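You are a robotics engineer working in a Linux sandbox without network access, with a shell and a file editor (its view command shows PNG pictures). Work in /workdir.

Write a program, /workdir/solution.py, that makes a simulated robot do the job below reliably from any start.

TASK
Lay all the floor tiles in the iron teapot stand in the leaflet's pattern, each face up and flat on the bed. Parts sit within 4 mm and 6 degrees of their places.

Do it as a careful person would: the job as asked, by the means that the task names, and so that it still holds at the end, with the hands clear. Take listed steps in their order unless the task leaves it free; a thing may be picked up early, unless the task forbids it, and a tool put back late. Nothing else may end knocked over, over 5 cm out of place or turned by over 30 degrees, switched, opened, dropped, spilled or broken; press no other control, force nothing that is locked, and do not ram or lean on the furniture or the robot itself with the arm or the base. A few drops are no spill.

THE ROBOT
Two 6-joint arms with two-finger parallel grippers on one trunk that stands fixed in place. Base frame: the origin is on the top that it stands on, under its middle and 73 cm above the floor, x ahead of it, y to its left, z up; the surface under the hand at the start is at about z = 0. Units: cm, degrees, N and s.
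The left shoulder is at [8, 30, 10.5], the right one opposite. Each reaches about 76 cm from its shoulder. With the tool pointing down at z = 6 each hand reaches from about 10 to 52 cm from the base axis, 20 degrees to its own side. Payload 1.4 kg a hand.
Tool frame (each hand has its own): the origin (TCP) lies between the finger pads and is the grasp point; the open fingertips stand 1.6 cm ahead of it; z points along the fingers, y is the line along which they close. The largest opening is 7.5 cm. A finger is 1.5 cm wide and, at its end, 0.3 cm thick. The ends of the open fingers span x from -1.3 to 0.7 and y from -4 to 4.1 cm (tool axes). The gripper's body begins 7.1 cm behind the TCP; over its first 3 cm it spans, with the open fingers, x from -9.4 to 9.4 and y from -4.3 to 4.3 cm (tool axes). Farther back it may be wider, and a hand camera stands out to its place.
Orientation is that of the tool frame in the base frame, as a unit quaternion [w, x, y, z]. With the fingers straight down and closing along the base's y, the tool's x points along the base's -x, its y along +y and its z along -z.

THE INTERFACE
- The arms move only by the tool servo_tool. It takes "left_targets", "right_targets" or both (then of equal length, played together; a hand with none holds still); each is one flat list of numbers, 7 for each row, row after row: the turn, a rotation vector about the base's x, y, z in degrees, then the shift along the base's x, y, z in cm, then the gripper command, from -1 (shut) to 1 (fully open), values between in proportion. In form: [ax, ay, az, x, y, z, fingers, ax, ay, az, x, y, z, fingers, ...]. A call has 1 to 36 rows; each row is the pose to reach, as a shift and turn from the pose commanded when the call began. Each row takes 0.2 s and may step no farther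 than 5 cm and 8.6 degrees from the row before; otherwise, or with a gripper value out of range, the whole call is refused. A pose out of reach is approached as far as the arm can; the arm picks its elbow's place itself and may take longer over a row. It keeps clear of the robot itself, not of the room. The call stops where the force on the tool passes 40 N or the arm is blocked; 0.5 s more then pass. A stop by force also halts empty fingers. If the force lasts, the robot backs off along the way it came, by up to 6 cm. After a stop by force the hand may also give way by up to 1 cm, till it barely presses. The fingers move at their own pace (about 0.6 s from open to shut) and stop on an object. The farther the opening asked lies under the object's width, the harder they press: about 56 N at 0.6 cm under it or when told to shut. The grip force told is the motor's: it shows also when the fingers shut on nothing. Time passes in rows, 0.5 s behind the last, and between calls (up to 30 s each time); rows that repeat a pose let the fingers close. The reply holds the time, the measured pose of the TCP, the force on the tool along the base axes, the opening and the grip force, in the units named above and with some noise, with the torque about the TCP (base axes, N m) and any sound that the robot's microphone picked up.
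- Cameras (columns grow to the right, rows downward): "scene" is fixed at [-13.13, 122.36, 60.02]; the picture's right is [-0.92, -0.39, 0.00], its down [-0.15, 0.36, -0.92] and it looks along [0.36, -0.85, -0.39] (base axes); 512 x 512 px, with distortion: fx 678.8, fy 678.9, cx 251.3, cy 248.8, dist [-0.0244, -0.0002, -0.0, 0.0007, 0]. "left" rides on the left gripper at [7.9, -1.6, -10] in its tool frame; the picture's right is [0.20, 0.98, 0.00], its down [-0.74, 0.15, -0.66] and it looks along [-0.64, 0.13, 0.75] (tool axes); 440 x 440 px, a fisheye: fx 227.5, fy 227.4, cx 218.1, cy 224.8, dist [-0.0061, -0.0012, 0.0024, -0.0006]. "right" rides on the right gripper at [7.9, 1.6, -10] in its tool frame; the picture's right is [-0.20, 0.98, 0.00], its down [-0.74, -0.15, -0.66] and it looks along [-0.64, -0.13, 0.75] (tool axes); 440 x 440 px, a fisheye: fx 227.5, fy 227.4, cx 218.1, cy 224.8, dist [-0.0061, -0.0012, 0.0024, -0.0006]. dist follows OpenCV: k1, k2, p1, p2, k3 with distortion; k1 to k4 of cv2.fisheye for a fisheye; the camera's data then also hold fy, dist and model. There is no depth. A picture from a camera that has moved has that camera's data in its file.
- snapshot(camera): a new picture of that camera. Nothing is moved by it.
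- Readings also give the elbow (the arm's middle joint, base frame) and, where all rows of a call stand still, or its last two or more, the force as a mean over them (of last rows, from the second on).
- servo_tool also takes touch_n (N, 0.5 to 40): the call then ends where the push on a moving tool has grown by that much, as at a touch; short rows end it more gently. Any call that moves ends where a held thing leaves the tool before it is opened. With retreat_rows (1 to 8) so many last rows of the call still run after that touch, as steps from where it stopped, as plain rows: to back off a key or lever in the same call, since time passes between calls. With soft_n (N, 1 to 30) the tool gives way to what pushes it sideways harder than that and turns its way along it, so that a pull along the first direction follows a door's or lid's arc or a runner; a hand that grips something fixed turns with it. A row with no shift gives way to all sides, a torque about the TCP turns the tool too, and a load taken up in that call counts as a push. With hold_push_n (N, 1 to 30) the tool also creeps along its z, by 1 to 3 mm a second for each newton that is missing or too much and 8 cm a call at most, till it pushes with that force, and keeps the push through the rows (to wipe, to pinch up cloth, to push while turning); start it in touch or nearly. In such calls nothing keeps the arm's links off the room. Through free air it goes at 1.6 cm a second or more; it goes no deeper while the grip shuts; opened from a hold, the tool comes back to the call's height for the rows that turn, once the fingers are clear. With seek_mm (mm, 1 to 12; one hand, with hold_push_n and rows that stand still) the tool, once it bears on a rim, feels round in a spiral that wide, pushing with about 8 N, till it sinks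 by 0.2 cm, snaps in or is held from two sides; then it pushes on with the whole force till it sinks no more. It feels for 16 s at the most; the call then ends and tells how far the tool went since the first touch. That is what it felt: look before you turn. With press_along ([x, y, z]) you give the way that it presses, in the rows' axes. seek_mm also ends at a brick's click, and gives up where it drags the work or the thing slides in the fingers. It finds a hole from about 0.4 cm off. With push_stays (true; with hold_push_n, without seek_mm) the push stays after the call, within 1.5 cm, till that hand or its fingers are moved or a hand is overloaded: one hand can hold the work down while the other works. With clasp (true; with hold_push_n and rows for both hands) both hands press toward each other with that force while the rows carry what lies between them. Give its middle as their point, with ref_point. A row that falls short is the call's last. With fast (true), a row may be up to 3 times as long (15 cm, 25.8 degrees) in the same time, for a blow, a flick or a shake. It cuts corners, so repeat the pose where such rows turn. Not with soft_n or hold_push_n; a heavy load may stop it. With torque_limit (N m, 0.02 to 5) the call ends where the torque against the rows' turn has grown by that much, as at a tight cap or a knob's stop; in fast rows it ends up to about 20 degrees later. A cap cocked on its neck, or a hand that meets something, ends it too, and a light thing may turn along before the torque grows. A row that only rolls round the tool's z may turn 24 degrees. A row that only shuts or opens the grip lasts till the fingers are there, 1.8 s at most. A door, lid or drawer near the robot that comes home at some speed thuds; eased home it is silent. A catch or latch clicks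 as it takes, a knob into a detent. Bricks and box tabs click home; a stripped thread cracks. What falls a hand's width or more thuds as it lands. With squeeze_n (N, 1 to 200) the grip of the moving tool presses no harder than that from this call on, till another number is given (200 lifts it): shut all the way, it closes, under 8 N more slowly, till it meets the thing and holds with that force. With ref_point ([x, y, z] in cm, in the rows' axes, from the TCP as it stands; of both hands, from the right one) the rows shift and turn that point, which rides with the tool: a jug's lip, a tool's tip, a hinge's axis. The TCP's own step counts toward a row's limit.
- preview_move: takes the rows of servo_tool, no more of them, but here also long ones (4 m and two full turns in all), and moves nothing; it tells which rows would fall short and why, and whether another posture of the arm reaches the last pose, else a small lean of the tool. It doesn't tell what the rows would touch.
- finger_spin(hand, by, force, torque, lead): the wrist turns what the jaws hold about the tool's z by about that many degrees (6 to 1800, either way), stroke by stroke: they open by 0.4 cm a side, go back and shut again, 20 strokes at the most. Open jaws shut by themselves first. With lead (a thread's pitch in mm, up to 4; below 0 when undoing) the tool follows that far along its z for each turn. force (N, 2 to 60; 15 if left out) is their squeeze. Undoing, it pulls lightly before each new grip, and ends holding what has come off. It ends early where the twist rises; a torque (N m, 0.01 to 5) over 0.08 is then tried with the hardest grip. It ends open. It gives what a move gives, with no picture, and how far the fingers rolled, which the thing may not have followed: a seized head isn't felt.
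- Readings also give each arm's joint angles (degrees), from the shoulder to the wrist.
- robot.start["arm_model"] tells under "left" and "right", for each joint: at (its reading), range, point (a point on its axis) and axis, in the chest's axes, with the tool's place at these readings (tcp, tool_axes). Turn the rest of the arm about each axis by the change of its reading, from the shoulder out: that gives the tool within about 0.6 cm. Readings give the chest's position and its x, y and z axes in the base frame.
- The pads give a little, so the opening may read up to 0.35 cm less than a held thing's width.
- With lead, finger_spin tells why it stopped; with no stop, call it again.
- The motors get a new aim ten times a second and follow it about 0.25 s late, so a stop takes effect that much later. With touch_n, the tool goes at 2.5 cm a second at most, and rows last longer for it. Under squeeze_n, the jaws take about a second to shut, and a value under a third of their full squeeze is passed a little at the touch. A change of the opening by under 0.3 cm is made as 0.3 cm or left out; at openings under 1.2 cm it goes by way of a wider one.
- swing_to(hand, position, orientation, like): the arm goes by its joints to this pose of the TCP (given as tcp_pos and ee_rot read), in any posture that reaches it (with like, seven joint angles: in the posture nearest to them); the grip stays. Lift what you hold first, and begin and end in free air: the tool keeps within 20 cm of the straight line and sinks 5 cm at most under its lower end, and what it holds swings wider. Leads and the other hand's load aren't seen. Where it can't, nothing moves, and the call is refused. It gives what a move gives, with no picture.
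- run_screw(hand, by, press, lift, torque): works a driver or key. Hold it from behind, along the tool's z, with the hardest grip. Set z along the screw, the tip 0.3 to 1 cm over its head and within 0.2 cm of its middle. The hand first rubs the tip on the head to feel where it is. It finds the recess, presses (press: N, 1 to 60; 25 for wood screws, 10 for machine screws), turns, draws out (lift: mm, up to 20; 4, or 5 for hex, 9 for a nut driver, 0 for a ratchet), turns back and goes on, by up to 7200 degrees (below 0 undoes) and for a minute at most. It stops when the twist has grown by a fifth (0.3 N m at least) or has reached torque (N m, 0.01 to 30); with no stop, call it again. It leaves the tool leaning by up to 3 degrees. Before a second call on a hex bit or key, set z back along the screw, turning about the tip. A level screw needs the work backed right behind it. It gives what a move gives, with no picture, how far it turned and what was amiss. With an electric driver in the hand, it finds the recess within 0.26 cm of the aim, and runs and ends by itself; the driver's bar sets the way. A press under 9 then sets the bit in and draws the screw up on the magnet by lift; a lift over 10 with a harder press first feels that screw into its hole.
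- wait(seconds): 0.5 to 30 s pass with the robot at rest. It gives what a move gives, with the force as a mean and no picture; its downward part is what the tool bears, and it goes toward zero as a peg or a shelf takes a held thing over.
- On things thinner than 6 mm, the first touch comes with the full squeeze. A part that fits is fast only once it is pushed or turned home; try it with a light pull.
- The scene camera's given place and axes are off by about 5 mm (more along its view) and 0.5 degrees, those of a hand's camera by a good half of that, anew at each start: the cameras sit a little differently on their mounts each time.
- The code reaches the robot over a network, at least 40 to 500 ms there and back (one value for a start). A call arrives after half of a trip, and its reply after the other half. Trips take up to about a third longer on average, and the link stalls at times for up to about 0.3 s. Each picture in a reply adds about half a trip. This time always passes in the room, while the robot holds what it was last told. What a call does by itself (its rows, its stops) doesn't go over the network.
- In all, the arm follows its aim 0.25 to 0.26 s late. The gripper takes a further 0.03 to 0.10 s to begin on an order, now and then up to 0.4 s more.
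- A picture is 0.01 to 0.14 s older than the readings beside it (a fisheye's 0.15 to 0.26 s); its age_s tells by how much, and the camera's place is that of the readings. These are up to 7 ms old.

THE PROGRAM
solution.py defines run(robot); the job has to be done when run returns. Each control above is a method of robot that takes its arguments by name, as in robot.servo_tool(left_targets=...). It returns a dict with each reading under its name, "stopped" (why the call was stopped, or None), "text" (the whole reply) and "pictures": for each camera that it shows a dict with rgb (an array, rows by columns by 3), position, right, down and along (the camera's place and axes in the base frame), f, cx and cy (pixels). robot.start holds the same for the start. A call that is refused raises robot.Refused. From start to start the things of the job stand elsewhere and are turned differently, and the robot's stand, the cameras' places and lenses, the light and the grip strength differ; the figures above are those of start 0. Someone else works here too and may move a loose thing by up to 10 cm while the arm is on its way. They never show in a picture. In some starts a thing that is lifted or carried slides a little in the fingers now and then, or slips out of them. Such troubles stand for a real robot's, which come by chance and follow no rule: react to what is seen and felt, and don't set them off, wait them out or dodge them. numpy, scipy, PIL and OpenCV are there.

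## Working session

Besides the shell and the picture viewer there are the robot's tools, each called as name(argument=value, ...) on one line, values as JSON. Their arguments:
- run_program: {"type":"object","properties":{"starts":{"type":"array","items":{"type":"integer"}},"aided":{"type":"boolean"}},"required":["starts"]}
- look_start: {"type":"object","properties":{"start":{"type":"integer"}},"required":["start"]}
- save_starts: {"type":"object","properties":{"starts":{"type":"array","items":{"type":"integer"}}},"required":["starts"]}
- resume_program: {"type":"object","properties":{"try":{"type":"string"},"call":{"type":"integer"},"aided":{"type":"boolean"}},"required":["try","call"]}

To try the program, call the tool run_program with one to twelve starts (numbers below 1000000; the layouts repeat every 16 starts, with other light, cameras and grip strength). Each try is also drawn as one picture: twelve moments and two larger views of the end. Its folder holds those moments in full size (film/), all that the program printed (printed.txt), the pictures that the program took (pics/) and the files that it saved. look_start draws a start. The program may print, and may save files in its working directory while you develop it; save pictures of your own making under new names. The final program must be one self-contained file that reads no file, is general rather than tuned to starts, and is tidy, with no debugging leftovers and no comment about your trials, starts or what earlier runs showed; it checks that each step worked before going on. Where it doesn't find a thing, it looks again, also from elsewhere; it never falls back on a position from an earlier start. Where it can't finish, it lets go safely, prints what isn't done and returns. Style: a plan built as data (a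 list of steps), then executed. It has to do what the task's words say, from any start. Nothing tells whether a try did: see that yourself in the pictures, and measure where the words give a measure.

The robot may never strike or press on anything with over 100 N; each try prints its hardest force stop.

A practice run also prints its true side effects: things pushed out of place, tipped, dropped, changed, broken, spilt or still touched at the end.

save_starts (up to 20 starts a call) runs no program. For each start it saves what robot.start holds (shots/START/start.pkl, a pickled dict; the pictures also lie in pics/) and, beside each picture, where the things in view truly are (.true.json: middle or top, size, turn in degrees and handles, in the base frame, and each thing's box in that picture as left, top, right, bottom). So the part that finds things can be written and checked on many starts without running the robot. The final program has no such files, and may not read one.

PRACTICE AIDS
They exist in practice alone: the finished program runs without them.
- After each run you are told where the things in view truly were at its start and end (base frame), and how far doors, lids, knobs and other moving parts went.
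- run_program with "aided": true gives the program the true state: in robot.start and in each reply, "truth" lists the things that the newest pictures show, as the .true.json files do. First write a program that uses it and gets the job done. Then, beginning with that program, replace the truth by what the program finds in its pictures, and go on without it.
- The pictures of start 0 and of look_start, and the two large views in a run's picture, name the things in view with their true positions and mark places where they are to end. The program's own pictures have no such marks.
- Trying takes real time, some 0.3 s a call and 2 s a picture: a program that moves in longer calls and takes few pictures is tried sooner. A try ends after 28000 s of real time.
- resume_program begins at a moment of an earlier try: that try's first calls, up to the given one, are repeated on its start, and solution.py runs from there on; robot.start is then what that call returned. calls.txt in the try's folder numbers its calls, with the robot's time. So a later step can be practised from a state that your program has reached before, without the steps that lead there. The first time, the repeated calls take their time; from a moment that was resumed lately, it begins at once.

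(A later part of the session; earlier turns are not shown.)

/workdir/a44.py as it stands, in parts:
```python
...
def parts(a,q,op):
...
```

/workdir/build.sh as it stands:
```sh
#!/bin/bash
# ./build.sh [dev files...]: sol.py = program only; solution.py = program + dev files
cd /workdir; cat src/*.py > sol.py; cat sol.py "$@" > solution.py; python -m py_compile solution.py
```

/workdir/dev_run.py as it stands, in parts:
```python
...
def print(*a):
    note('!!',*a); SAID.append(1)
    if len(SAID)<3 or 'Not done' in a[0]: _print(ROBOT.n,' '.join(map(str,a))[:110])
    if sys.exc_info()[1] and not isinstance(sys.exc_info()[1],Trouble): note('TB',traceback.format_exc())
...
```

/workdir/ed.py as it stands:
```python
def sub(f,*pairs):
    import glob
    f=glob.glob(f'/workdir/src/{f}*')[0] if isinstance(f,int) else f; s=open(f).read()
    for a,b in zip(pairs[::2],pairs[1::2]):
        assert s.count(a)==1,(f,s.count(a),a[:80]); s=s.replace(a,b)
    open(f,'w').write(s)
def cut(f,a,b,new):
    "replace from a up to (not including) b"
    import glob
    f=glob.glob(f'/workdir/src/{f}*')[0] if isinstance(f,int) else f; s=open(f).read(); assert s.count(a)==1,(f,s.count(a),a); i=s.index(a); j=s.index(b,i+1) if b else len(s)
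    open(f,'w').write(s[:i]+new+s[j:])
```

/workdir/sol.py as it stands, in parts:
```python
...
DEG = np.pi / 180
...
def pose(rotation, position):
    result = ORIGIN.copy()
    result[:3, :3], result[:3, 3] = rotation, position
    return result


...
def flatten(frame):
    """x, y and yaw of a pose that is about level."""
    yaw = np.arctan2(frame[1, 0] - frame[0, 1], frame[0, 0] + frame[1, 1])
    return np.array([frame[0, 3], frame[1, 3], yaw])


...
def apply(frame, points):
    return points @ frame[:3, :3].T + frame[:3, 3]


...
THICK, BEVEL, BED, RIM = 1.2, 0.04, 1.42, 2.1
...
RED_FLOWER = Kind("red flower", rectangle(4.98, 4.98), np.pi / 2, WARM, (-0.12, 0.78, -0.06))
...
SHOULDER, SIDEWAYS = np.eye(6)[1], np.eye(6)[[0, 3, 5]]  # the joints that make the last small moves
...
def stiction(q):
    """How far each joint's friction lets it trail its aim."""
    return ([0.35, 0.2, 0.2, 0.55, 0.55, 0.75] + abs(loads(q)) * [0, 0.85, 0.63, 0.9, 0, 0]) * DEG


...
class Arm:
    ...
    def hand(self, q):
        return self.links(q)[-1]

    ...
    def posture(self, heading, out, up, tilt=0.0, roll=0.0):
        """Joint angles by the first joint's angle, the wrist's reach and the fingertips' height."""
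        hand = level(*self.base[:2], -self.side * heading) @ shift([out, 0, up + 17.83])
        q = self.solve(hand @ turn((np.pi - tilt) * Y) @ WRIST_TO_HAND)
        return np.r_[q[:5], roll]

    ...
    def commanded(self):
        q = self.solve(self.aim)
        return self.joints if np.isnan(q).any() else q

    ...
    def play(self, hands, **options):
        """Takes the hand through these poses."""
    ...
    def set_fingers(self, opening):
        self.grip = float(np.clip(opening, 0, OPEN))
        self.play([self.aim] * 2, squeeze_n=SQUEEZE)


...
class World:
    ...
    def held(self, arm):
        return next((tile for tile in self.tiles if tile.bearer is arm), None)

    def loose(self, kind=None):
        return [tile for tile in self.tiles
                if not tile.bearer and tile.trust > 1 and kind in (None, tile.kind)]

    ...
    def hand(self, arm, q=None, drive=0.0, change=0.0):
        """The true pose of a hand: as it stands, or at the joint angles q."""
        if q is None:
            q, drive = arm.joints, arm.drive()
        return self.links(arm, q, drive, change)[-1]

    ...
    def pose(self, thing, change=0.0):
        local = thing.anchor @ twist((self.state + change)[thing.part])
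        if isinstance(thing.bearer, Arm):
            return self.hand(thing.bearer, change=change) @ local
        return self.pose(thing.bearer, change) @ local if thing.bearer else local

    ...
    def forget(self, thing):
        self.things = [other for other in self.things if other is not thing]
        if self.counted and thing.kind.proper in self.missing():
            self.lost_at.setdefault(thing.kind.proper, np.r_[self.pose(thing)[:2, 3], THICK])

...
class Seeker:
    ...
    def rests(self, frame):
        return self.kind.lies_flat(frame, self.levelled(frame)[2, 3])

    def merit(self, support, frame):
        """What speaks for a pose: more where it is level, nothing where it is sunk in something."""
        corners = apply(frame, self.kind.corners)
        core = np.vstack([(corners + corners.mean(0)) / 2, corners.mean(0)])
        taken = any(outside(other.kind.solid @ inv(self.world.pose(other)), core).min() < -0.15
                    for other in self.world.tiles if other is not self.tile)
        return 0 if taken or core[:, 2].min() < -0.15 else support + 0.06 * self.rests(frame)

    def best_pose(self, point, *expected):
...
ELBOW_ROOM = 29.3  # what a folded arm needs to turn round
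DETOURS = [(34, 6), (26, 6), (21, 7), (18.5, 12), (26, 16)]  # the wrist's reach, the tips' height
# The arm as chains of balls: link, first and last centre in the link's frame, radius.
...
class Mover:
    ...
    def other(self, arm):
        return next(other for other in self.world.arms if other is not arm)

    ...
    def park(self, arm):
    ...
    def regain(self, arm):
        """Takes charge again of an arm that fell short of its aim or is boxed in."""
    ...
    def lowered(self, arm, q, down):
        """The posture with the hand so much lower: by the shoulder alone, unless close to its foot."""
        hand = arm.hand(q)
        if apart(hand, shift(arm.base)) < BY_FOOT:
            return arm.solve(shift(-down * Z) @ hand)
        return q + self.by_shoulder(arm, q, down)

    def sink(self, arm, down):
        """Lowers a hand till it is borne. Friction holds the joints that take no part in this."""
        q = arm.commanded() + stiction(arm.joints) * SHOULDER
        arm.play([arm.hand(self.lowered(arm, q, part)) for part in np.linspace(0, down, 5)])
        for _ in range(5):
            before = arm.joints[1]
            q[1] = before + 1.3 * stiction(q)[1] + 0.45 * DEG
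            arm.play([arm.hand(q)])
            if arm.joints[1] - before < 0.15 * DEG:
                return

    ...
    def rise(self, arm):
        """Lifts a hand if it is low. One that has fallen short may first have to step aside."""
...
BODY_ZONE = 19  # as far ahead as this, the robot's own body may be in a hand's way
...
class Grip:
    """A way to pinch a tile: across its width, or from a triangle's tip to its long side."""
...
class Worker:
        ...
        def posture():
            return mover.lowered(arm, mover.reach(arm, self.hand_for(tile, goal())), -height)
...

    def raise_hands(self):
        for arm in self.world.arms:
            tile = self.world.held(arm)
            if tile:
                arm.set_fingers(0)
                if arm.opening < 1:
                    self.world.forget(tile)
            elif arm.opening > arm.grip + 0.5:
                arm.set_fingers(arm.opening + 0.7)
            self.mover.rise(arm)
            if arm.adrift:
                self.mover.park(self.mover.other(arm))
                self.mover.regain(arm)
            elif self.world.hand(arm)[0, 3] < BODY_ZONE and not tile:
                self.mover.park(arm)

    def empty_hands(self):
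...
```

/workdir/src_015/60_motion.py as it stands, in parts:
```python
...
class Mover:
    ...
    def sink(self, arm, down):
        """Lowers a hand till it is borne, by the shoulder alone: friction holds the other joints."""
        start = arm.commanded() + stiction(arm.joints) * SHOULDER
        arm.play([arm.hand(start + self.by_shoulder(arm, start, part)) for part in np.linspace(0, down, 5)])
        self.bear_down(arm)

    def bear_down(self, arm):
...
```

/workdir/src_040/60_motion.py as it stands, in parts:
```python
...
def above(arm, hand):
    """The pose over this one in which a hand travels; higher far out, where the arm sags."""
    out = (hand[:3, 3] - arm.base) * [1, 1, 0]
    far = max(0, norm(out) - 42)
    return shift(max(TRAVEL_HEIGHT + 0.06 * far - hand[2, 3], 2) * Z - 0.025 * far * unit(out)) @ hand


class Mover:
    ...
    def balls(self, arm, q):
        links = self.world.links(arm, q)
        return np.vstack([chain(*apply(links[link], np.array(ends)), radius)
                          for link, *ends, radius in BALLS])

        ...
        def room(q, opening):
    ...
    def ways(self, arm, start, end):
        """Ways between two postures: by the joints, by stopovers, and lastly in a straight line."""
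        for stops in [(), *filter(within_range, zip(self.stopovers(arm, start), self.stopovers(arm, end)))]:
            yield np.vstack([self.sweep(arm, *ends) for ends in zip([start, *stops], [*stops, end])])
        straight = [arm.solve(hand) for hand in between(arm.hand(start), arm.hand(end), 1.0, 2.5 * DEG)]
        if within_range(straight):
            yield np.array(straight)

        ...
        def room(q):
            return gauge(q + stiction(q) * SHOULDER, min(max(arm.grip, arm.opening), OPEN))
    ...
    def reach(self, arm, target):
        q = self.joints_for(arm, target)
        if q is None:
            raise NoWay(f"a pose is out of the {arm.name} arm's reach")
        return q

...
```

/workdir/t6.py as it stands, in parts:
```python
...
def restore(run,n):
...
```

```bash
cd /workdir && cat src/50_world.py
```

```text
# ------------------------------------------------------------------------------------ the world

def doubts(across, up, tilt, yaw):
    """Standard deviations of a pose, given in cm and degrees."""
    return np.array([across, across, up, tilt * DEG, tilt * DEG, yaw * DEG])


# An arm's errors: camera mount, base, and each joint's offset, sag, backlash and passing wobble.
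WOBBLE = np.array([0.07, 0.06, 0.06, 0.1, 0.1, 0.15]) * DEG
ARM_USUAL = np.r_[np.zeros(18), 0, 0.4, 0.1, 1.0, 0.5, 0, 0.1, 0.05, 0.03, 0.06, 0.09, 0.19,
                  np.zeros(6)] * DEG
ARM_DOUBT = np.r_[doubts(0.35, 0.6, 0.4, 0.4), doubts(0.15, 0.4, 0.7, 0.1),
                  np.array([1, 1, 1.2, 2.5, 2.5, 4]) * DEG, np.full(6, 0.5 * DEG), np.full(6, 0.04 * DEG), WOBBLE]
MODEL_DOUBT = doubts(0.01, 0.02, 0.15, 0.05)
LYING, SET_DOWN, ASKEW = doubts(5.0, 0.005, 0.02, 40), doubts(0.15, 0.01, 0.05, 2), doubts(0.1, 0.1, 2, 1.5)
# How far a thing may have moved since it was last seen, and how much better it has to fit for that.
MOVES = [(0.0, 0.0), (0.15, 0.06), (0.4, 0.12), (0.9, 0.2)]
IN_FINGERS = np.array([1, 0.1, 1, 0.15, 0.4, 0.1])
CLOSE_UP = 28  # a picture from as near as this overrules what was known


@dataclass(eq=False)
class Thing:
    """A tile or the stand. Its pose is kept relative to what bears it: table, stand or arm."""
    kind: Kind
    part: np.ndarray
    bearer: object = None
    anchor: np.ndarray = None
    trust: int = 0
    seen_in: View = None
    support: float = 0.0
    nearest: float = np.inf
    back: int = 0  # which way along its y the back of a tile on its edge faces
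    failures: Counter = field(default_factory=Counter)  # of each grip and arm, where it lies now


class World:
    """What is known of the things and of the arms' errors, kept in one Kalman filter."""

    def __init__(self, robot, arms):
        self.robot, self.arms = robot, arms
        self.lenses = {arm: Lens(robot.start["pictures"][arm.name]) for arm in arms}
        self.parts = {arm: np.arange(36) + 36 * n for n, arm in enumerate(arms)}
        self.last_joints = {arm: arm.joints for arm in arms}
        self.start_afresh()

    def start_afresh(self):
        self.state, self.spread = np.tile(ARM_USUAL, 2), np.diag(np.tile(ARM_DOUBT, 2) ** 2)
        self.things, self.leaflet, self.belief, self.counted = [], None, 1.0, False
        self.lost_at = {}  # where a tile of each missing kind was last known to be

    @property
    def stand(self):
        stands = [thing for thing in self.things if thing.kind is STAND]
        return max(stands, key=lambda thing: thing.trust, default=None)

    @property
    def tiles(self):
        return [thing for thing in self.things if thing.kind is not STAND]

    @property
    def laid(self):
        return [tile for tile in self.tiles if isinstance(tile.bearer, Thing)]

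    @property
    def fallen(self):
        """The loose tiles that don't lie face up on the table, the highest first."""
        tiles = sorted(self.loose(), key=lambda tile: -self.pose(tile)[2, 3])
        return [tile for tile in tiles
                if tile.kind not in TILES or not tile.kind.lies_flat(self.pose(tile), 0)]

    def held(self, arm):
        return next((tile for tile in self.tiles if tile.bearer is arm), None)

    def loose(self, kind=None):
        return [tile for tile in self.tiles
                if not tile.bearer and tile.trust > 1 and kind in (None, tile.kind)]

    def missing(self):
        return NEEDED - Counter(tile.kind.proper for tile in self.tiles if tile.trust > 1)

    def is_doubtful(self, tile):
        surplus = sum(other.kind is tile.kind for other in self.tiles) > NEEDED[tile.kind]
        return tile in self.things and (tile.trust < 3 or (surplus and not tile.bearer))

    def goal(self, tile, place):
        """The pose of a tile at a place in the stand."""
        return tile.kind.turned_like(self.pose(self.stand) @ place, self.pose(tile))

    def tile_in(self, slot):
        return next((tile for tile in self.laid if tile.kind is slot.kind
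                     and apart(self.pose(tile), self.goal(tile, slot.pose)) < 1.8), None)

    def lies_right(self, slot, distance, degrees):
        tile = self.tile_in(slot)
        return tile and is_near(self.pose(tile), self.goal(tile, slot.pose), distance, degrees)

    def links(self, arm, q, drive=0.0, change=0.0):
        """The true frames of an arm's links when its motors read q."""
        _, base, offset, sag, backlash, wobble = (self.state + change)[self.parts[arm]].reshape(6, 6)
        true = q + offset + sag * loads(q) - backlash * drive + wobble
        return shift(arm.base) @ twist(base) @ shift(-arm.base) @ arm.links(true)

    def hand(self, arm, q=None, drive=0.0, change=0.0):
        """The true pose of a hand: as it stands, or at the joint angles q."""
        if q is None:
            q, drive = arm.joints, arm.drive()
        return self.links(arm, q, drive, change)[-1]

    def mount(self, arm, change=0.0):
        return arm.mount @ twist((self.state + change)[self.parts[arm][:6]])

    def camera(self, view, change=0.0):
        return self.hand(view.arm, view.joints, view.drive, change) @ self.mount(view.arm, change)

    def pose(self, thing, change=0.0):
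        local = thing.anchor @ twist((self.state + change)[thing.part])
        if isinstance(thing.bearer, Arm):
            return self.hand(thing.bearer, change=change) @ local
        return self.pose(thing.bearer, change) @ local if thing.bearer else local

    def put(self, thing, frame, doubt, bearer=None):
        """Starts afresh with a thing's pose."""
        self.state[thing.part] = self.spread[thing.part] = self.spread[:, thing.part] = 0
        thing.bearer, thing.anchor = bearer, ORIGIN
        thing.anchor = inv(self.pose(thing)) @ frame
        self.loosen(thing, doubt)

    def unlay(self, tile):
        """Counts a tile in the stand as loose again."""
        self.put(tile, self.pose(tile), SET_DOWN)

    def loosen(self, thing, doubt):
        self.spread[thing.part, thing.part] += doubt ** 2

    def stir(self):
        """Allows for the stand and the laid tiles having been touched."""
        self.loosen(self.stand, doubts(0.02, 0, 0, 0.07))
        for tile in self.laid:
            self.loosen(tile, doubts(0.06, 0, 0, 3 / tile.kind.radius))

    def forget(self, thing):
        self.things = [other for other in self.things if other is not thing]
        if self.counted and thing.kind.proper in self.missing():
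            self.lost_at.setdefault(thing.kind.proper, np.r_[self.pose(thing)[:2, 3], THICK])

    def new_thing(self, kind):
        taken = {thing.part[0] for thing in self.things}
        first = next(n for n in range(72, len(self.state) + 6, 6) if n not in taken)
        if first == len(self.state):
            self.state, self.spread = np.pad(self.state, (0, 6)), np.pad(self.spread, (0, 6))
        return Thing(kind, first + np.arange(6))

    def rates(self, predict, parts, frame):
        """How a predicted pose, seen from the frame, changes with the filter's numbers."""
        index, rates = np.unique(np.concatenate(parts)), np.zeros((6, len(self.state)))

        def moved(part):
            return untwist(inv(frame) @ predict(np.bincount(index, part, len(self.state))))
        rates[:, index] = slope(moved, len(index))
        return rates

    def spread_of(self, rates):
        return rates @ self.spread @ rates.T + np.diag(MODEL_DOUBT ** 2)

    def weigh(self, seen, predicted, spread):
        """The step that a sighting asks for and the certainty that it adds; None if it can't be."""
        miss = untwist(inv(seen.pose) @ predicted)
        curvature, pull = self.belief * seen.curvature, self.belief * seen.pull
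        gain = inv(np.eye(6) + curvature @ spread)
        step = gain @ (pull - curvature @ miss)
        left = miss + spread @ step
        surprise = step @ spread @ step + left @ curvature @ left - 2 * pull @ left
        return (step, gain @ curvature) if surprise < 30 else None

    def update(self, rates, step, certainty):
        reach = self.spread @ rates.T
        self.state += reach @ step
        self.spread -= reach @ certainty @ reach.T
        self.spread = (self.spread + self.spread.T) / 2

    def blockers(self, view, thing, place=None):
        """The solids that may hide part of a thing, posed before the camera."""
        found, place = [], self.pose(thing) if place is None else place
        for other in self.things:
            frame = self.pose(other)
            if other is not thing and (other.bearer is view.arm or apart(frame, place)
                                       < thing.kind.radius + other.kind.radius + 4):
                solids = RIM_SOLIDS if other.kind is STAND else [other.kind.solid]
                margin = 0.2 if other.bearer is view.arm else -0.02
                found += [(inv(view.camera) @ frame, solid, margin) for solid in solids]
        return found

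    def sight(self, view, thing, start=None):
        """Tries to make out a thing in a picture, where it is thought to be or at start."""
        def predict(change):
            return inv(self.camera(view, change)) @ self.pose(thing, change)
        kind, blockers, predicted = thing.kind, self.blockers(view, thing), predict(0.0)
        parts = [self.parts[view.arm], thing.part, getattr(thing.bearer, "part", thing.part)]
        rates = self.rates(predict, parts, predicted if start is None else start)
        spread, distance, found = self.spread_of(rates), norm(predicted[:3, 3]), []
        if start is not None:
            guess = view.narrowed(kind.edges, start, spread + np.diag(LYING ** 2))
            guess, moves = guess + np.diag(doubts(0.04 * kind.outline.max(), 0, 0, 2) ** 2), MOVES[:1]
        elif thing.bearer or view.doubt(kind.edges, predicted, spread) < max(5, 150 / distance):
            guess, moves = spread, MOVES if self.counted and distance < CLOSE_UP else MOVES[:1]
            if kind is STAND and self.laid:  # the tiles' edges could be taken for the rim's
                moves = moves[:1]
        else:
            return False
        play = IN_FINGERS if thing.bearer is view.arm else doubts(1, 0, 0, 45 / kind.radius)
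        for move, handicap in moves:
            more = rates[:, thing.part] * (move * play) ** 2 @ rates[:, thing.part].T
            seen = view.fit(kind.edges, predicted if start is None else start, guess + more, blockers,
                            kind.inset, faintest=1 if thing.bearer or kind is STAND else 4)
            lesson = seen and self.weigh(seen, predicted, spread + more)
            if lesson:
                found.append((seen.support - handicap, move, seen, lesson))
                if seen.support > 0.9:
                    break
        if not found:
            return False
        _, move, seen, lesson = max(found, key=itemgetter(0))
        if move:
            needed = 0.85
        elif start is not None:
            needed = 0.72 if thing.trust else 0.8
        else:
            needed = self.support_needed(view, thing, seen)
        if seen.support < needed or not self.looks_like(view, thing, seen, blockers):
            return False
        self.loosen(thing, move * play)
        self.update(rates, *lesson)
        thing.seen_in, thing.trust, view.camera = view, thing.trust + 1, self.camera(view)
        thing.support, thing.nearest = seen.support, min(thing.nearest, distance)
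        return True

    def support_needed(self, view, thing, seen):
        """The share of a thing's edges that has to show where they were expected."""
        if thing.kind is STAND or thing in self.laid + self.fallen:
            return min(0.6 + 0.04 * seen.doubt, 0.72)
        in_shade = apart(self.mount(view.arm) @ seen.pose, ORIGIN) < 1.5 and view.opening < 5.3
        return 0.45 if thing.bearer else 0.56 + 0.02 * thing.kind.radius if in_shade else 0.85

    def looks_like(self, view, thing, seen, blockers):
        """Whether what lies within the fitted edges has the thing's colour."""
        kind, top = thing.kind, apply(seen.pose, thing.kind.top)
        pixels = view.lens.project(top[view.shows(top, blockers)])
        ends = apply(seen.pose, np.array([-X, X]) * (kind.outline.max() - 0.3) + THICK * Z)
        pale = view.shows(ends, blockers) & (sample(view.tone, view.lens.project(ends))[:, 1] < 0.1)
        if not pixels.size or (kind in BORDERS and isinstance(thing.bearer, Thing) and pale.any()):
            return False
        unclear = norm(seen.pose[:3, 3]) < 17 or np.median(sample(view.rgb, pixels).max(1)) > 248
        if kind is STAND or (thing.trust and unclear):  # in the hand's shade, or overexposed
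            return True
        tone = sample(view.tone, pixels).mean(0)
        misses = {other: norm((tone - other.tone) * [1, 1.3, 3]) for other in (kind, STAND, *TILES)}
        if not thing.trust:
            right = view.coloured(kind) if self.counted else np.uint8(view.colours == kind.colour)
            if sample(right, pixels).mean() < 0.65:
                return False
        return misses[kind] < min(misses.values()) + 0.12

    def picture(self, arm):
        return View(arm, self.lenses[arm], self.robot.snapshot(camera=arm.name)["pictures"][arm.name]["rgb"])

    def look(self, arm):
        view = self.picture(arm)
        self.study(view)
        return view

    def learn(self, views):
        """Learns the arms' errors and the things' places from the first pictures."""
        self.start_afresh()
        for view in views[1::3]:
            self.find_fingers(view)
        self.belief = 0.05
        for arm in self.arms:
            self.calibrate([view for view in views if view.arm is arm])
        for view in views:
            self.study(view)
        if not self.stand:
            raise Trouble("the stand isn't to be seen")
        self.find_leaflet(views)
        self.belief, self.things = 1.0, [self.stand]
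        for view in views:
            self.study(view)

    def calibrate(self, views):
        """Studies an arm's pictures in several orders, as a false find at the outset misleads."""
        before, outcomes = (self.state, self.spread), []
        for first in (2, 3, 5, 9):
            self.state, self.spread, self.things = *map(np.copy, before), []
            for view in views[first:] + views[:first] + views[first:first + 1]:
                self.study(view)
            sightings = sum(thing.trust for thing in self.things if thing.trust > 2)
            outcomes.append((sightings, self.state, self.spread))
        _, self.state, self.spread = max(outcomes, key=itemgetter(0))
        self.things = []

    def study(self, view):
        """Updates the known things from a picture, adds new ones and forgets those that are gone."""
        arm, wobble = view.arm, self.parts[view.arm][-6:]
        kept = 0.9 * np.exp(-norm(view.joints - self.last_joints[arm]) / (25 * DEG))
        self.last_joints[arm] = view.joints
        self.state[wobble] *= kept
        self.spread[wobble] *= kept
        self.spread[:, wobble] *= kept
        self.spread[wobble, wobble] += (1 - kept ** 2) * WOBBLE ** 2
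        view.place(self.camera(view), self.mount(arm), self.leaflet)
        for thing in sorted(self.things, key=lambda thing: (
                thing.bearer is not arm, thing.kind is not STAND, apart(self.pose(thing), view.camera))):
            if self.top_colours(view, thing).size > 0.15 * len(thing.kind.top):
                self.sight(view, thing)
        self.discover(view)
        for thing in self.things:
            if thing.seen_in is not view and not thing.bearer:
                colours, whole = self.top_colours(view, thing), len(thing.kind.top)
                if thing.kind is not STAND and (colours == TABLE).sum() > 0.7 * whole:
                    close = apart(self.pose(thing), view.camera) < CLOSE_UP
                    thing.trust = 0 if close else thing.trust - 1
                thing.trust -= thing.trust < 3 and len(colours) == whole
                if thing.trust <= 0:
                    self.forget(thing)

    def top_colours(self, view, thing):
        """The colours that a picture shows where a thing's top should be in sight."""
        top = apply(inv(view.camera) @ self.pose(thing), thing.kind.top)
        shown = view.shows(top)
        if shown.any():
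            shown = view.shows(top, self.blockers(view, thing) if thing.kind is not STAND else ())
        return sample(view.colours, view.lens.project(top))[shown]

    def shows_tile(self, view, tile):
        """Whether a picture shows a tile's edges, or at least its colour, where it is thought to lie."""
        colours = self.top_colours(view, tile)
        if tile.kind not in TILES:
            return tile in self.things
        return tile.seen_in is view or (colours == tile.kind.colour).sum() > 0.95 * max(colours.size, 20)

    def unexplained(self, view, tiles):
        """The part of a picture that shows none of these tiles."""
        rest = view.clear.copy()
        for tile, z in product(tiles, np.linspace(-THICK, 0, 4)):
            border = view.pixels(apply(self.pose(tile), tile.kind.border + z * Z))
            cv2.fillPoly(rest, [np.rint(border).astype(np.int32)], 0)
        return cv2.erode(rest, np.ones((3, 3)))

    def discover(self, view):
        """Looks for a thing on the table in each patch of colour that no known thing explains."""
        for kind in (STAND, *TILES):
            if not self.wants(view, kind):
                continue
            rest = self.unexplained(view, [tile for tile in self.tiles
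                                           if tile.seen_in is view or tile.bearer is view.arm])
            for patch in view.patches(kind, rest, 0.1 if kind is STAND else 0.35):
                fringe = ndimage.maximum_filter(patch, 13) & ~patch & (view.clear > 0)
                if (view.colours[fringe] == TABLE).sum() > 0.2 * fringe.sum():
                    others = (view.colours != TABLE) * 1.3 - 1 if kind is STAND else -1
                    self.adopt(view, kind, view.match(kind, np.where(patch, 1, others) * rest))

    def shows_stand(self, view):
        return self.stand and (self.stand.seen_in is view or sum(tile.seen_in is view for tile in self.laid) > 1)

    def wants(self, view, kind):
        """Whether a thing of this kind may be somewhere in a picture where none is known."""
        if kind is STAND:
            return not self.shows_stand(view)
        return not self.counted or kind in self.missing() or any(
            tile.kind is kind and not tile.bearer and tile.seen_in is not view
            and apart(self.pose(tile), view.camera) < 1.5 * CLOSE_UP
            and self.top_colours(view, tile).size for tile in self.tiles)

    def adopt(self, view, kind, frame):
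        """Takes a find for a known thing that lies near it, or else for a new one."""
        start = inv(view.camera) @ frame
        rings = apply(start, np.array([kind.ring, kind.ring + kind.height * Z]))
        around = sample(view.colours, view.lens.project(rings))[:, view.shows(rings[0])]
        bare = (around == TABLE).any(0)
        if (bare.sum() < max(0.35 * len(kind.ring), 0.55 * len(bare))
                or self.on_handle(frame) or self.off_limits(frame, view)):
            return
        for thing in sorted(self.things, key=lambda thing: apart(self.pose(thing), frame)):
            if thing.kind is kind and thing.seen_in is not view and apart(self.pose(thing), frame) < 6:
                if self.sight(view, thing, inv(view.camera) @ kind.turned_like(frame, self.pose(thing))):
                    return
        rivals = [other for other in self.things if not other.bearer
                  and gap(self.outline(other), placed(kind.outline, frame)) < -0.6]
        if any(other.seen_in is view or norm(start[:3, 3]) > max(other.nearest, CLOSE_UP)
               or (other.kind is STAND and other.trust > 2) for other in rivals if kind is not STAND):
            return
        if any(other.seen_in is view and other.kind is STAND for other in rivals):
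            return
        thing = self.new_thing(kind)
        known = next((other for other in rivals if other.kind is kind), None)
        self.put(thing, kind.turned_like(frame, self.pose(known)) if known else frame, LYING)
        before, self.things = self.things, [other for other in self.things if other not in rivals]
        if not self.sight(view, thing, inv(view.camera) @ self.pose(thing)):
            self.things = before
        elif known:  # it has been moved, along with what it bears
            known.part, known.anchor, known.seen_in = thing.part, thing.anchor, view
            known.nearest = thing.nearest
            self.things.append(known)
        else:
            self.things.append(thing)

    def on_handle(self, frame):
        if not self.stand or self.stand.trust < 2:
            return False
        point = (inv(self.pose(self.stand)) @ frame)[:2, 3]
        return abs(point[0]) > 12 and outside(faces(HANDLES), point) < 0

    def off_limits(self, frame, view):
        """Whether what shows at a place is part of the robot or the leaflet."""
        return (any(outside(faces(foot), frame[:2, 3]) < 0.8 for foot in FEET)
                or self.is_hidden(frame[:3, 3] + THICK * Z, view.camera))

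    def is_hidden(self, point, camera):
        leaflet = [] if self.leaflet is None else [faces(apply(self.leaflet, LEAFLET))]
        return any(hides(solid, camera[:3, 3], point[None], 1.5)[0] for solid in (POLE_SOLID, *leaflet))

    def find_leaflet(self, views):
        """Finds the leaflet, behind the stand, by its white paper and its nine pictures."""
        spots = np.array(list(product(np.arange(-23, 24, 2.0), np.arange(-0.09, 0.88, 0.06))))
        paper = ((abs(spots[:, 0]) < 21) & (spots[:, 1] > 0)
                 & (abs(spots[:, None] - LEAFLET_PICTURES) > [5.5, 0.085]).any(2).all(1))
        points = np.c_[spots[:, 0], 15.3 * spots[:, 1], 26.5 * spots[:, 1], np.ones(len(spots))]
        best = self.pose(self.stand)
        best = best @ level(0, 0, np.pi * (best[:2, 1] @ best[:2, 3] < 0)) @ shift(22 * Y)
        for view in views:
            view.camera = self.camera(view)
        views = sorted(views, key=lambda view: -view.shows(points @ (inv(view.camera) @ best)[:3].T).sum())
        for steps in np.array([[2.4, 2.2, 6 * DEG], [0.3, 0.4, 1 * DEG]]):
            frames = np.array([best @ level(*steps * n)
                               for n in product(range(-9, 10), range(-6, 7), range(-5, 6))])
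            cloud, scores = points @ frames[:, :3].transpose(0, 2, 1), 0
            for view in views[:5]:
                white = blur(view.clear * (2.0 * (view.colours == LIGHT) - 1), steps[0] + 1)
                scores += sample(white, view.pixels(cloud)) @ (paper - paper.mean()) / len(paper)
            best = frames[scores.argmax()]
        self.leaflet = best if scores.max() > 0.2 else None

    def outline(self, thing):
        return placed(thing.kind.outline, self.pose(thing))

    def find_fingers(self, view):
        """Learns where the camera sits on the hand from the outline of the open fingers."""
        view.clear = view.lens.clear
        predicted = inv(self.mount(view.arm))
        rates = self.rates(lambda change: inv(self.mount(view.arm, change)),
                           [self.parts[view.arm][:6]], predicted)
        seen = view.fit(FINGER_EDGES, predicted, self.spread_of(rates))
        lesson = seen and seen.support > 0.7 and self.weigh(seen, predicted, self.spread_of(rates))
        if lesson:
            self.update(rates, *lesson)
```

```bash
cd /workdir && diff src_038/60_motion.py src/60_motion.py; cat > a61.py <<'EOF'
from t6 import *
k,w,v=restore('040_start227',801)
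m=k.mover; L=w.arms[0]
print('base err',w.state[w.parts[L]].reshape(6,6)[1]/[1,1,1,DEG,DEG,DEG], 'offs',w.state[w.parts[L]].reshape(6,6)[2]/DEG)
print('leaflet',flatten(w.leaflet)/[1,1,DEG], apply(inv(w.leaflet),np.array([a.base for a in w.arms])))
t=w.loose(RED_FLOWER)[0]
g=Grip(L,180,0,THICK); end=m.reach(L,above(L,w.pose(t)@g.pose())); start=L.commanded()
gauge=m.gauge(L); room=lambda q: gauge(q+stiction(q)*SHOULDER,7.5)
print(start/DEG,end/DEG,room(start),room(end))
for way in m.ways(L,start,end):
    r=np.array([room(q) for q in way]); i=r.argmin(); print(len(way),i,r[i],way[i]/DEG)
for h in range(-70,0,5):
    q=L.posture(h*DEG,17,12); b=m.balls(L,q); y=apply(inv(w.leaflet),b[:,:3])[:,1]+b[:,3]; print(h,room(q),y.argmax(),y.max())
EOF
python3 a61.py
```

```text
9,11c9,11
<          (3, (0, 0, 0), (-6.6, 0, 0), 3.5), (4, (4.5, 0, 15), (4.5, 0, 11), 3.5),
<          (4, (-1, 3, 9.6), (8.2, 3, 9.6), 1.4), (4, (-1, -3, 9.6), (8.2, -3, 9.6), 1.4),
<          (4, (-7.8, -1.6, 11.2), (-7.8, 1.6, 11.2), 1.8)]
---
>          (2, (0, -0.7, 0), (0, 0.7, 0), 3.6), (3, (0, 0, 0), (-6.6, 0, 0), 3.5),
>          (4, (4.5, 0, 15), (4.5, 0, 11), 3.5), (4, (-7.8, -1.6, 11.2), (-7.8, 1.6, 11.2), 1.8),
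>          (4, (-1, 3, 9.6), (8.2, 3, 9.6), 1.4), (4, (-1, -3, 9.6), (8.2, -3, 9.6), 1.4)]
50c50
<         links = [*arm.links(q)[:4], self.world.hand(arm, q)]
---
>         links = self.world.links(arm, q)
108a109,116
>     def ways(self, arm, start, end):
>         """Ways between two postures: by the joints, by stopovers, and lastly in a straight line."""
>         for stops in [(), *filter(within_range, zip(self.stopovers(arm, start), self.stopovers(arm, end)))]:
>             yield np.vstack([self.sweep(arm, *ends) for ends in zip([start, *stops], [*stops, end])])
>         straight = [arm.solve(hand) for hand in between(arm.hand(start), arm.hand(end), 1.0, 2.5 * DEG)]
>         if within_range(straight):
>             yield np.array(straight)
> 
116,119c124
<         detours = zip(self.stopovers(arm, start), self.stopovers(arm, end))
<         for stops in [(), *filter(within_range, detours)]:
<             stops = [start, *stops, end]
<             way = np.vstack([self.sweep(arm, a, b) for a, b in zip(stops, stops[1:])])
---
>         for way in self.ways(arm, start, end):
base err [-0.07  0.24  0.28  0.16 -1.07 -0.01] offs [ 0.84  0.13  1.01 -3.07 -0.99  1.3 ]
leaflet [ 52.61  -6.72 -46.31] [[-58.74  -8.34  10.49]
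 [-15.36 -49.79  10.49]]
[-60.   -22.52 120.91  81.62  90.    -0.  ] [  30.01   13.8   102.92   65.49   90.34 -105.95] 0.4941311916054598 0.2067588191196933
108 39 -5.172358068096446 [-27.19  -5.12 114.35  75.74  90.12 -38.62]
116 46 -16.524701140629052 [-44.05  15.84  98.53  65.62  90.   -18.78]
114 33 -8.422683206135137 [-44.05  -1.27 117.96  63.31  90.   -18.78]
115 27 -3.406198554178896 [-44.05 -12.93 125.77  67.16  90.   -18.78]
111 18 -1.000584466732835 [-44.05 -19.15 118.79  80.36  90.   -18.78]
112 41 -5.172358068096446 [-27.19  -5.12 114.35  75.74  90.12 -38.62]
112 41 -5.172358068096446 [-27.19  -5.12 114.35  75.74  90.12 -38.62]
-70 0.4941311916054758 20 16.637190062319625
-65 0.49413119160547225 20 17.452927232887568
-60 0.49413119160547403 20 18.09765299634787
-55 0.4941311916054776 20 18.566460600344534
-50 0.4941311916054918 20 18.85578213593736
-45 0.4941311916054705 20 18.96341569154339
-40 0.49413119160547403 20 18.888542110813532
-35 0.49413119160546515 20 18.631731226907057
-30 0.4941311916054687 20 18.194937525717123
-25 0.49413119160549 20 17.581485271053047
-20 0.4941311916054669 20 16.79604320498543
-15 0.4941311916054669 20 15.84458901589992
-10 0.49413119160546337 20 14.734363844679194
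-5 0.4941311916054847 20 13.473817175248563
```

```bash
cd /workdir && python3 - <<'EOF'
from ed import *
sub(60,'DETOURS = [(34, 6), (26, 6), (21, 7), (18.5, 12), (26, 16)]','DETOURS = [(34, 6), (26, 6), (21, 7), (18.5, 12), (17, 12), (26, 16)]',
'''        q = arm.commanded() + stiction(arm.joints) * SHOULDER
        arm.play([arm.hand(self.lowered(arm, q, part)) for part in np.linspace(0, down, 5)])
''','''        start = arm.commanded() + stiction(arm.joints) * SHOULDER
        arm.play([arm.hand(self.lowered(arm, start, part)) for part in np.linspace(0, down, 5)])
        q = self.lowered(arm, start, down)
''')
sub(80,'''            tile = self.world.held(arm)
            if tile:
                arm.set_fingers(0)
                if arm.opening < 1:
                    self.world.forget(tile)
            elif arm.opening > arm.grip + 0.5:
                arm.set_fingers(arm.opening + 0.7)
            self.mover.rise(arm)
            if arm.adrift:
                self.mover.park(self.mover.other(arm))
                self.mover.regain(arm)
            elif self.world.hand(arm)[0, 3] < BODY_ZONE and not tile:
                self.mover.park(arm)
''','''            if not self.world.held(arm) and arm.opening > arm.grip + 0.5:
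                arm.set_fingers(arm.opening + 0.7)
            self.feel_hold(arm)
            self.mover.rise(arm)
            self.feel_hold(arm)
            if arm.adrift:
                self.mover.park(self.mover.other(arm))
                self.mover.regain(arm)
            elif self.world.hand(arm)[0, 3] < BODY_ZONE and not self.world.held(arm):
                self.mover.park(arm)
''','''    def raise_hands(self):
''','''    def feel_hold(self, arm):
        """Forgets a tile that is no longer between the fingers."""
        tile = self.world.held(arm)
        if tile:
            arm.set_fingers(0)
            if arm.opening < 1:
                self.world.forget(tile)

    def raise_hands(self):
''')
sub(55,'''        return 0 if taken or core[:, 2].min() < -0.15 else support + 0.06 * self.rests(frame)
''','''        sunk = core[:, 2].min() < -0.15 or frame[2, 3] < -0.45
        return 0 if taken or sunk else support + 0.06 * self.rests(frame)
''')
EOF
./build.sh dev_log.py dev_run.py; python3 a61.py | head -12; awk '$1>=895 && $1<=1330' runs/040_start226/trace.txt | cut -c1-160 | grep -v 'find_stand\|hover goal'
```

```text
base err [-0.07  0.24  0.28  0.16 -1.07 -0.01] offs [ 0.84  0.13  1.01 -3.07 -0.99  1.3 ]
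leaflet [ 52.61  -6.72 -46.31] [[-58.74  -8.34  10.49]
 [-15.36 -49.79  10.49]]
[-60.   -22.52 120.91  81.62  90.    -0.  ] [  30.01   13.8   102.92   65.49   90.34 -105.95] 0.4941311916054598 0.2067588191196933
108 39 -5.172358068096446 [-27.19  -5.12 114.35  75.74  90.12 -38.62]
116 46 -16.524701140629052 [-44.05  15.84  98.53  65.62  90.   -18.78]
114 33 -8.422683206135137 [-44.05  -1.27 117.96  63.31  90.   -18.78]
115 27 -3.406198554178896 [-44.05 -12.93 125.77  67.16  90.   -18.78]
111 18 -1.000584466732835 [-44.05 -19.15 118.79  80.36  90.   -18.78]
112 8 -0.10584931511551332 [-53.16 -22.52 120.91  81.62  90.    -8.05]
112 41 -5.172358068096446 [-27.19  -5.12 114.35  75.74  90.12 -38.62]
112 41 -5.172358068096446 [-27.19  -5.12 114.35  75.74  90.12 -38.62]
 897   take [ 0.03  0.04  0.1  -0.22 -0.12 -0.56] open 3.35
 900   check_hold [0.2  0.1  3.4  0.27 0.69] slip [ 0.   -0.    0.    0.02 -0.    0.09]
 906   check_hold [-0.27 -0.17  1.75  0.75  0.07] slip [-0.   -0.01  0.    0.04 -0.05  0.17]
 909   check_hold [-0.13 -0.21  1.72  1.46  0.43] slip [-0.05 -0.01  0.07  0.83 -0.55  0.5 ]
 915   check_hold [-0.24 -0.23  1.84  1.27 -0.  ] slip [-0.06 -0.01  0.08  1.05 -0.71  0.52]
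 919   sink ['[-0.26  0.01  0.83  0.55  0.12] lag [ 0.09  1.97  0.06 -0.12 -0.01 -0.01]']
 920   check_hold [-0.31 -0.02  0.83  0.68 -0.06] slip [-0.06 -0.01  0.08  0.81 -0.58  0.47]
 924   unload ['[-0.3  -0.05  0.96  0.53 -0.06] lag [ 0.09 -1.16  0.14 -0.19 -0.   -0.  ]']
 925   slide ['[-0.02  0.03  0.99  0.42 -0.03] lag [ 0.04 -0.07 -0.01 -0.06  0.09  0.07]']
 926 !! lay the large triangle at (3.6, 1.82): a large triangle has slipped in the fingers
 932 set_aside [32.37 25.   38.51]
 941   sink ['[  3.5    9.92  -1.4    1.39 172.89] lag [-0.08  1.74  1.52 -1.48 -0.21 -0.12]']
 947   let_go 
 949 take large triangle [32.39 25.15 38.97] left 0 0
 961   take [ 0.03  0.03 -0.09 -0.28 -0.03 -0.19] open 3.35
 964   check_hold [0.28 0.12 3.23 0.13 1.02] slip [-0.    0.    0.    0.   -0.03  0.02]
 970   check_hold [-0.25 -0.14  1.73  0.82  0.23] slip [-0.   -0.    0.    0.04 -0.09  0.09]
 973   check_hold [-0.16 -0.22  1.79  0.97  0.03] slip [-0.01 -0.    0.    0.06 -0.15  0.14]
 978   sink ['[-0.25  0.06  0.53  1.19  0.14] lag [ 0.07  1.94  0.1  -0.15  0.06  0.02]']
 979   check_hold [-0.27  0.02  0.55  1.19  0.07] slip [-0.01  0.    0.    0.03 -0.18  0.13]
 982   unload ['[-0.24 -0.03  0.75  0.94  0.03] lag [ 0.03 -0.99  0.23 -0.25 -0.03  0.02]']
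 985   slide ['[-0.05  0.07  0.77  0.89  0.03] lag [ 0.01  0.01 -0.07 -0.07  0.1  -0.01]']
 986   check_hold [-0.02  0.07  0.74  0.93  0.04] slip [-0.01  0.    0.    0.   -0.19  0.13]
 991   let_go [ 0.06  0.12  0.    0.01 -0.1 ]
1000   best_pose large triangle merit 1.02 [  42.13   20.94 -133.98] z 1.48 tilt 1 check
1000 take large triangle [33.27 46.71 14.35] left 0 0
1012   take [ 0.07  0.05  0.05 -0.09 -0.27 -0.57] open 3.35
1015 !! lay the large triangle at (3.6, -1.82): a large triangle has slipped in the fingers
1019 set_aside [32.37 25.   39.74]
1026   sink ['[  3.57   9.91  -1.09   0.37 174.  ] lag [-0.12  1.65  0.7  -0.77 -0.35 -0.06]']
1032 confirm large triangle [32.42 25.07 39.7 ]
1035   confirm large triangle [32.69 25.21 39.91]
1035   let_go 
1037 take large triangle [32.69 25.21 39.91] left 0 0
1048   take [ 0.04  0.02 -0.02 -0.47  0.   -0.4 ] open 3.35
1051   check_hold [ 0.27  0.2   3.52  1.71 -0.73] slip [ 0.   -0.01 -0.    0.    0.01 -0.02]
1057   check_hold [-0.27  0.02  1.9   0.98  0.03] slip [-0.   -0.01 -0.   -0.   -0.05  0.03]
1063   check_hold [-0.16  0.01  1.97  1.23 -0.05] slip [-0.   -0.   -0.   -0.04 -0.07  0.05]
1066   sink ['[-0.26  0.25  0.52  0.77 -0.01] lag [ 0.03  2.26 -0.24  0.22 -0.01  0.02]']
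1067   check_hold [-0.29  0.26  0.54  0.77 -0.01] slip [-0.   -0.   -0.   -0.05 -0.11  0.09]
1069   unload ['[-0.29  0.26  0.6   0.82 -0.01] lag [ 0.03 -1.26 -0.04  0.02 -0.01  0.02]']
1072   slide ['[-0.04  0.14  0.6   0.27 -0.13] lag [-0.02 -0.01 -0.1  -0.98  0.2   0.11]']
1073   check_hold [-0.08  0.14  0.58  0.3  -0.17] slip [-0.   -0.    0.   -0.07 -0.15  0.1 ]
1076   slide ['[-0.01  0.14  0.59  0.28  0.12] lag [ 0.09 -0.02  0.06 -0.8   0.    0.03]']
1077   check_hold [-0.03  0.14  0.57  0.28  0.13] slip [-0.   -0.    0.   -0.07 -0.19  0.13]
1082   let_go [-0.04  0.22  0.    0.02 -0.76]
1091   best_pose large triangle merit 0.90 [44.68 18.23 45.13] z 1.43 tilt 0 check
1094 take large triangle [ 17.32  25.42 146.98] left 180 -25
1097 !! lay the large triangle at (-3.6, 1.82): no room for the fingers at a large triangle
1108 take large triangle [ 17.31  25.42 146.96] left 180 -25
1111 !! lay the large triangle at (-3.6, 1.82): no room for the fingers at a large triangle
1121 take large triangle [ 17.31  25.42 146.94] left 180 -35
1134   sink []
1139   take [-0.8  -0.01 -0.59 -1.12  5.02 -1.13] open 3.38
1139 set_aside [  27.37   20.   -123.06]
1146   sink ['[-3.2   9.82 -0.65  0.95 11.3 ] lag [-0.06  1.8   1.06 -1.27 -0.44 -0.44]']
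1152 confirm large triangle [  27.75   20.09 -122.88]
1155   confirm large triangle [  27.66   20.19 -120.84]
1155   let_go 
1155 take large triangle [  27.66   20.19 -120.84] left 180 0
1167 !! lay the large triangle at (-3.6, 1.82): the left arm stopped: stopped in row 5 (left hand): the held thing left the tool; the commanded pose is now the 
1172 search_near [27.63 20.21  1.2 ]
1189 take large triangle [  28.02   20.14 -119.98] left 180 0
1201   take [-0.06 -0.    0.1   0.2   0.05  0.22] open 3.35
1204   check_hold [ 0.35 -0.04  3.47  1.26  1.07] slip [-0.   -0.01  0.   -0.   -0.   -0.02]
1208   check_hold [ 0.34 -0.26  1.76  0.94 -0.08] slip [-0.01 -0.01  0.   -0.02  0.02 -0.04]
1210   sink ['[ 0.27 -0.03  0.75  0.78 -0.07] lag [ 0.1   1.95 -0.09  0.1   0.08  0.07]']
1211   check_hold [ 0.23 -0.05  0.74  0.79 -0.13] slip [-0.   -0.01  0.   -0.04  0.06 -0.07]
1216   unload ['[ 0.23 -0.17  1.15  0.15 -0.17] lag [-0.03 -0.95  0.04 -0.   -0.01 -0.03]']
1219   slide ['[-0.04 -0.07  1.18  0.57 -0.17] lag [-0.1  -0.05 -0.01  0.31 -0.   -0.01]']
1220   check_hold [ 0.   -0.05  1.16  0.6  -0.11] slip [-0.   -0.01  0.   -0.04  0.06 -0.11]
1223   sink ['[-0.05  0.07  0.74  1.31 -0.06] lag [-0.05  1.99 -0.14  0.37  0.08  0.  ]']
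1225   unload ['[ 0.06 -0.01  1.04  0.8   0.05] lag [ 0.05 -0.74  0.    0.31  0.07 -0.  ]']
1230   let_go [ 0.11 -0.04  0.01  0.02 -0.61]
1239   best_pose large triangle merit 0.80 [  36.97   15.55 -134.98] z 1.73 tilt 2 check
1239 !! lay the large triangle at (-3.6, 1.82): a large triangle doesn't lie flat
1244 rescue large triangle [  36.97   15.55 -134.98]
1253   sink []
1257   unload []
1260   slide []
1263   nudge True [-0.75 -0.    0.  ]
1263 search_near [36.72 15.52  1.2 ]
1278   best_pose large triangle merit 0.97 [  36.73   15.39 -134.28] z 1.50 tilt 1
1278   best_pose large triangle on its face merit 0.00 [45.69 26.02 -0.61] z 1.36 tilt 5
1278   best_pose large triangle on its edge merit 0.46 [35.82 16.4  46.23] z 1.42 tilt 0
1278   best_pose large triangle on its edge merit 0.45 [36.84 16.93 55.01] z 1.42 tilt 0
1278   enter large triangle [  36.71   15.39 -134.28] z 1.5 tilt 1
1280 set_right large triangle [-0.3   0.13  0.01  0.02  0.05]
1288   sink []
1291   sink []
1297   drag True [ 0.31  0.12 -0.01]
1297 confirm large triangle [  37.06   15.51 -134.42]
1300   confirm large triangle [  37.05   15.66 -133.91]
1300   set_right [0.12 0.07 0.   0.02 0.43]
1302 push large triangle [-0.96 15.03 71.79] left tilt 20 [ 1.91 -4.62  0.  ]
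1310   sink []
1319 push large triangle [ 0.22 11.61 54.45] right tilt 0 [5. 0. 0.]
1327   sink []
```

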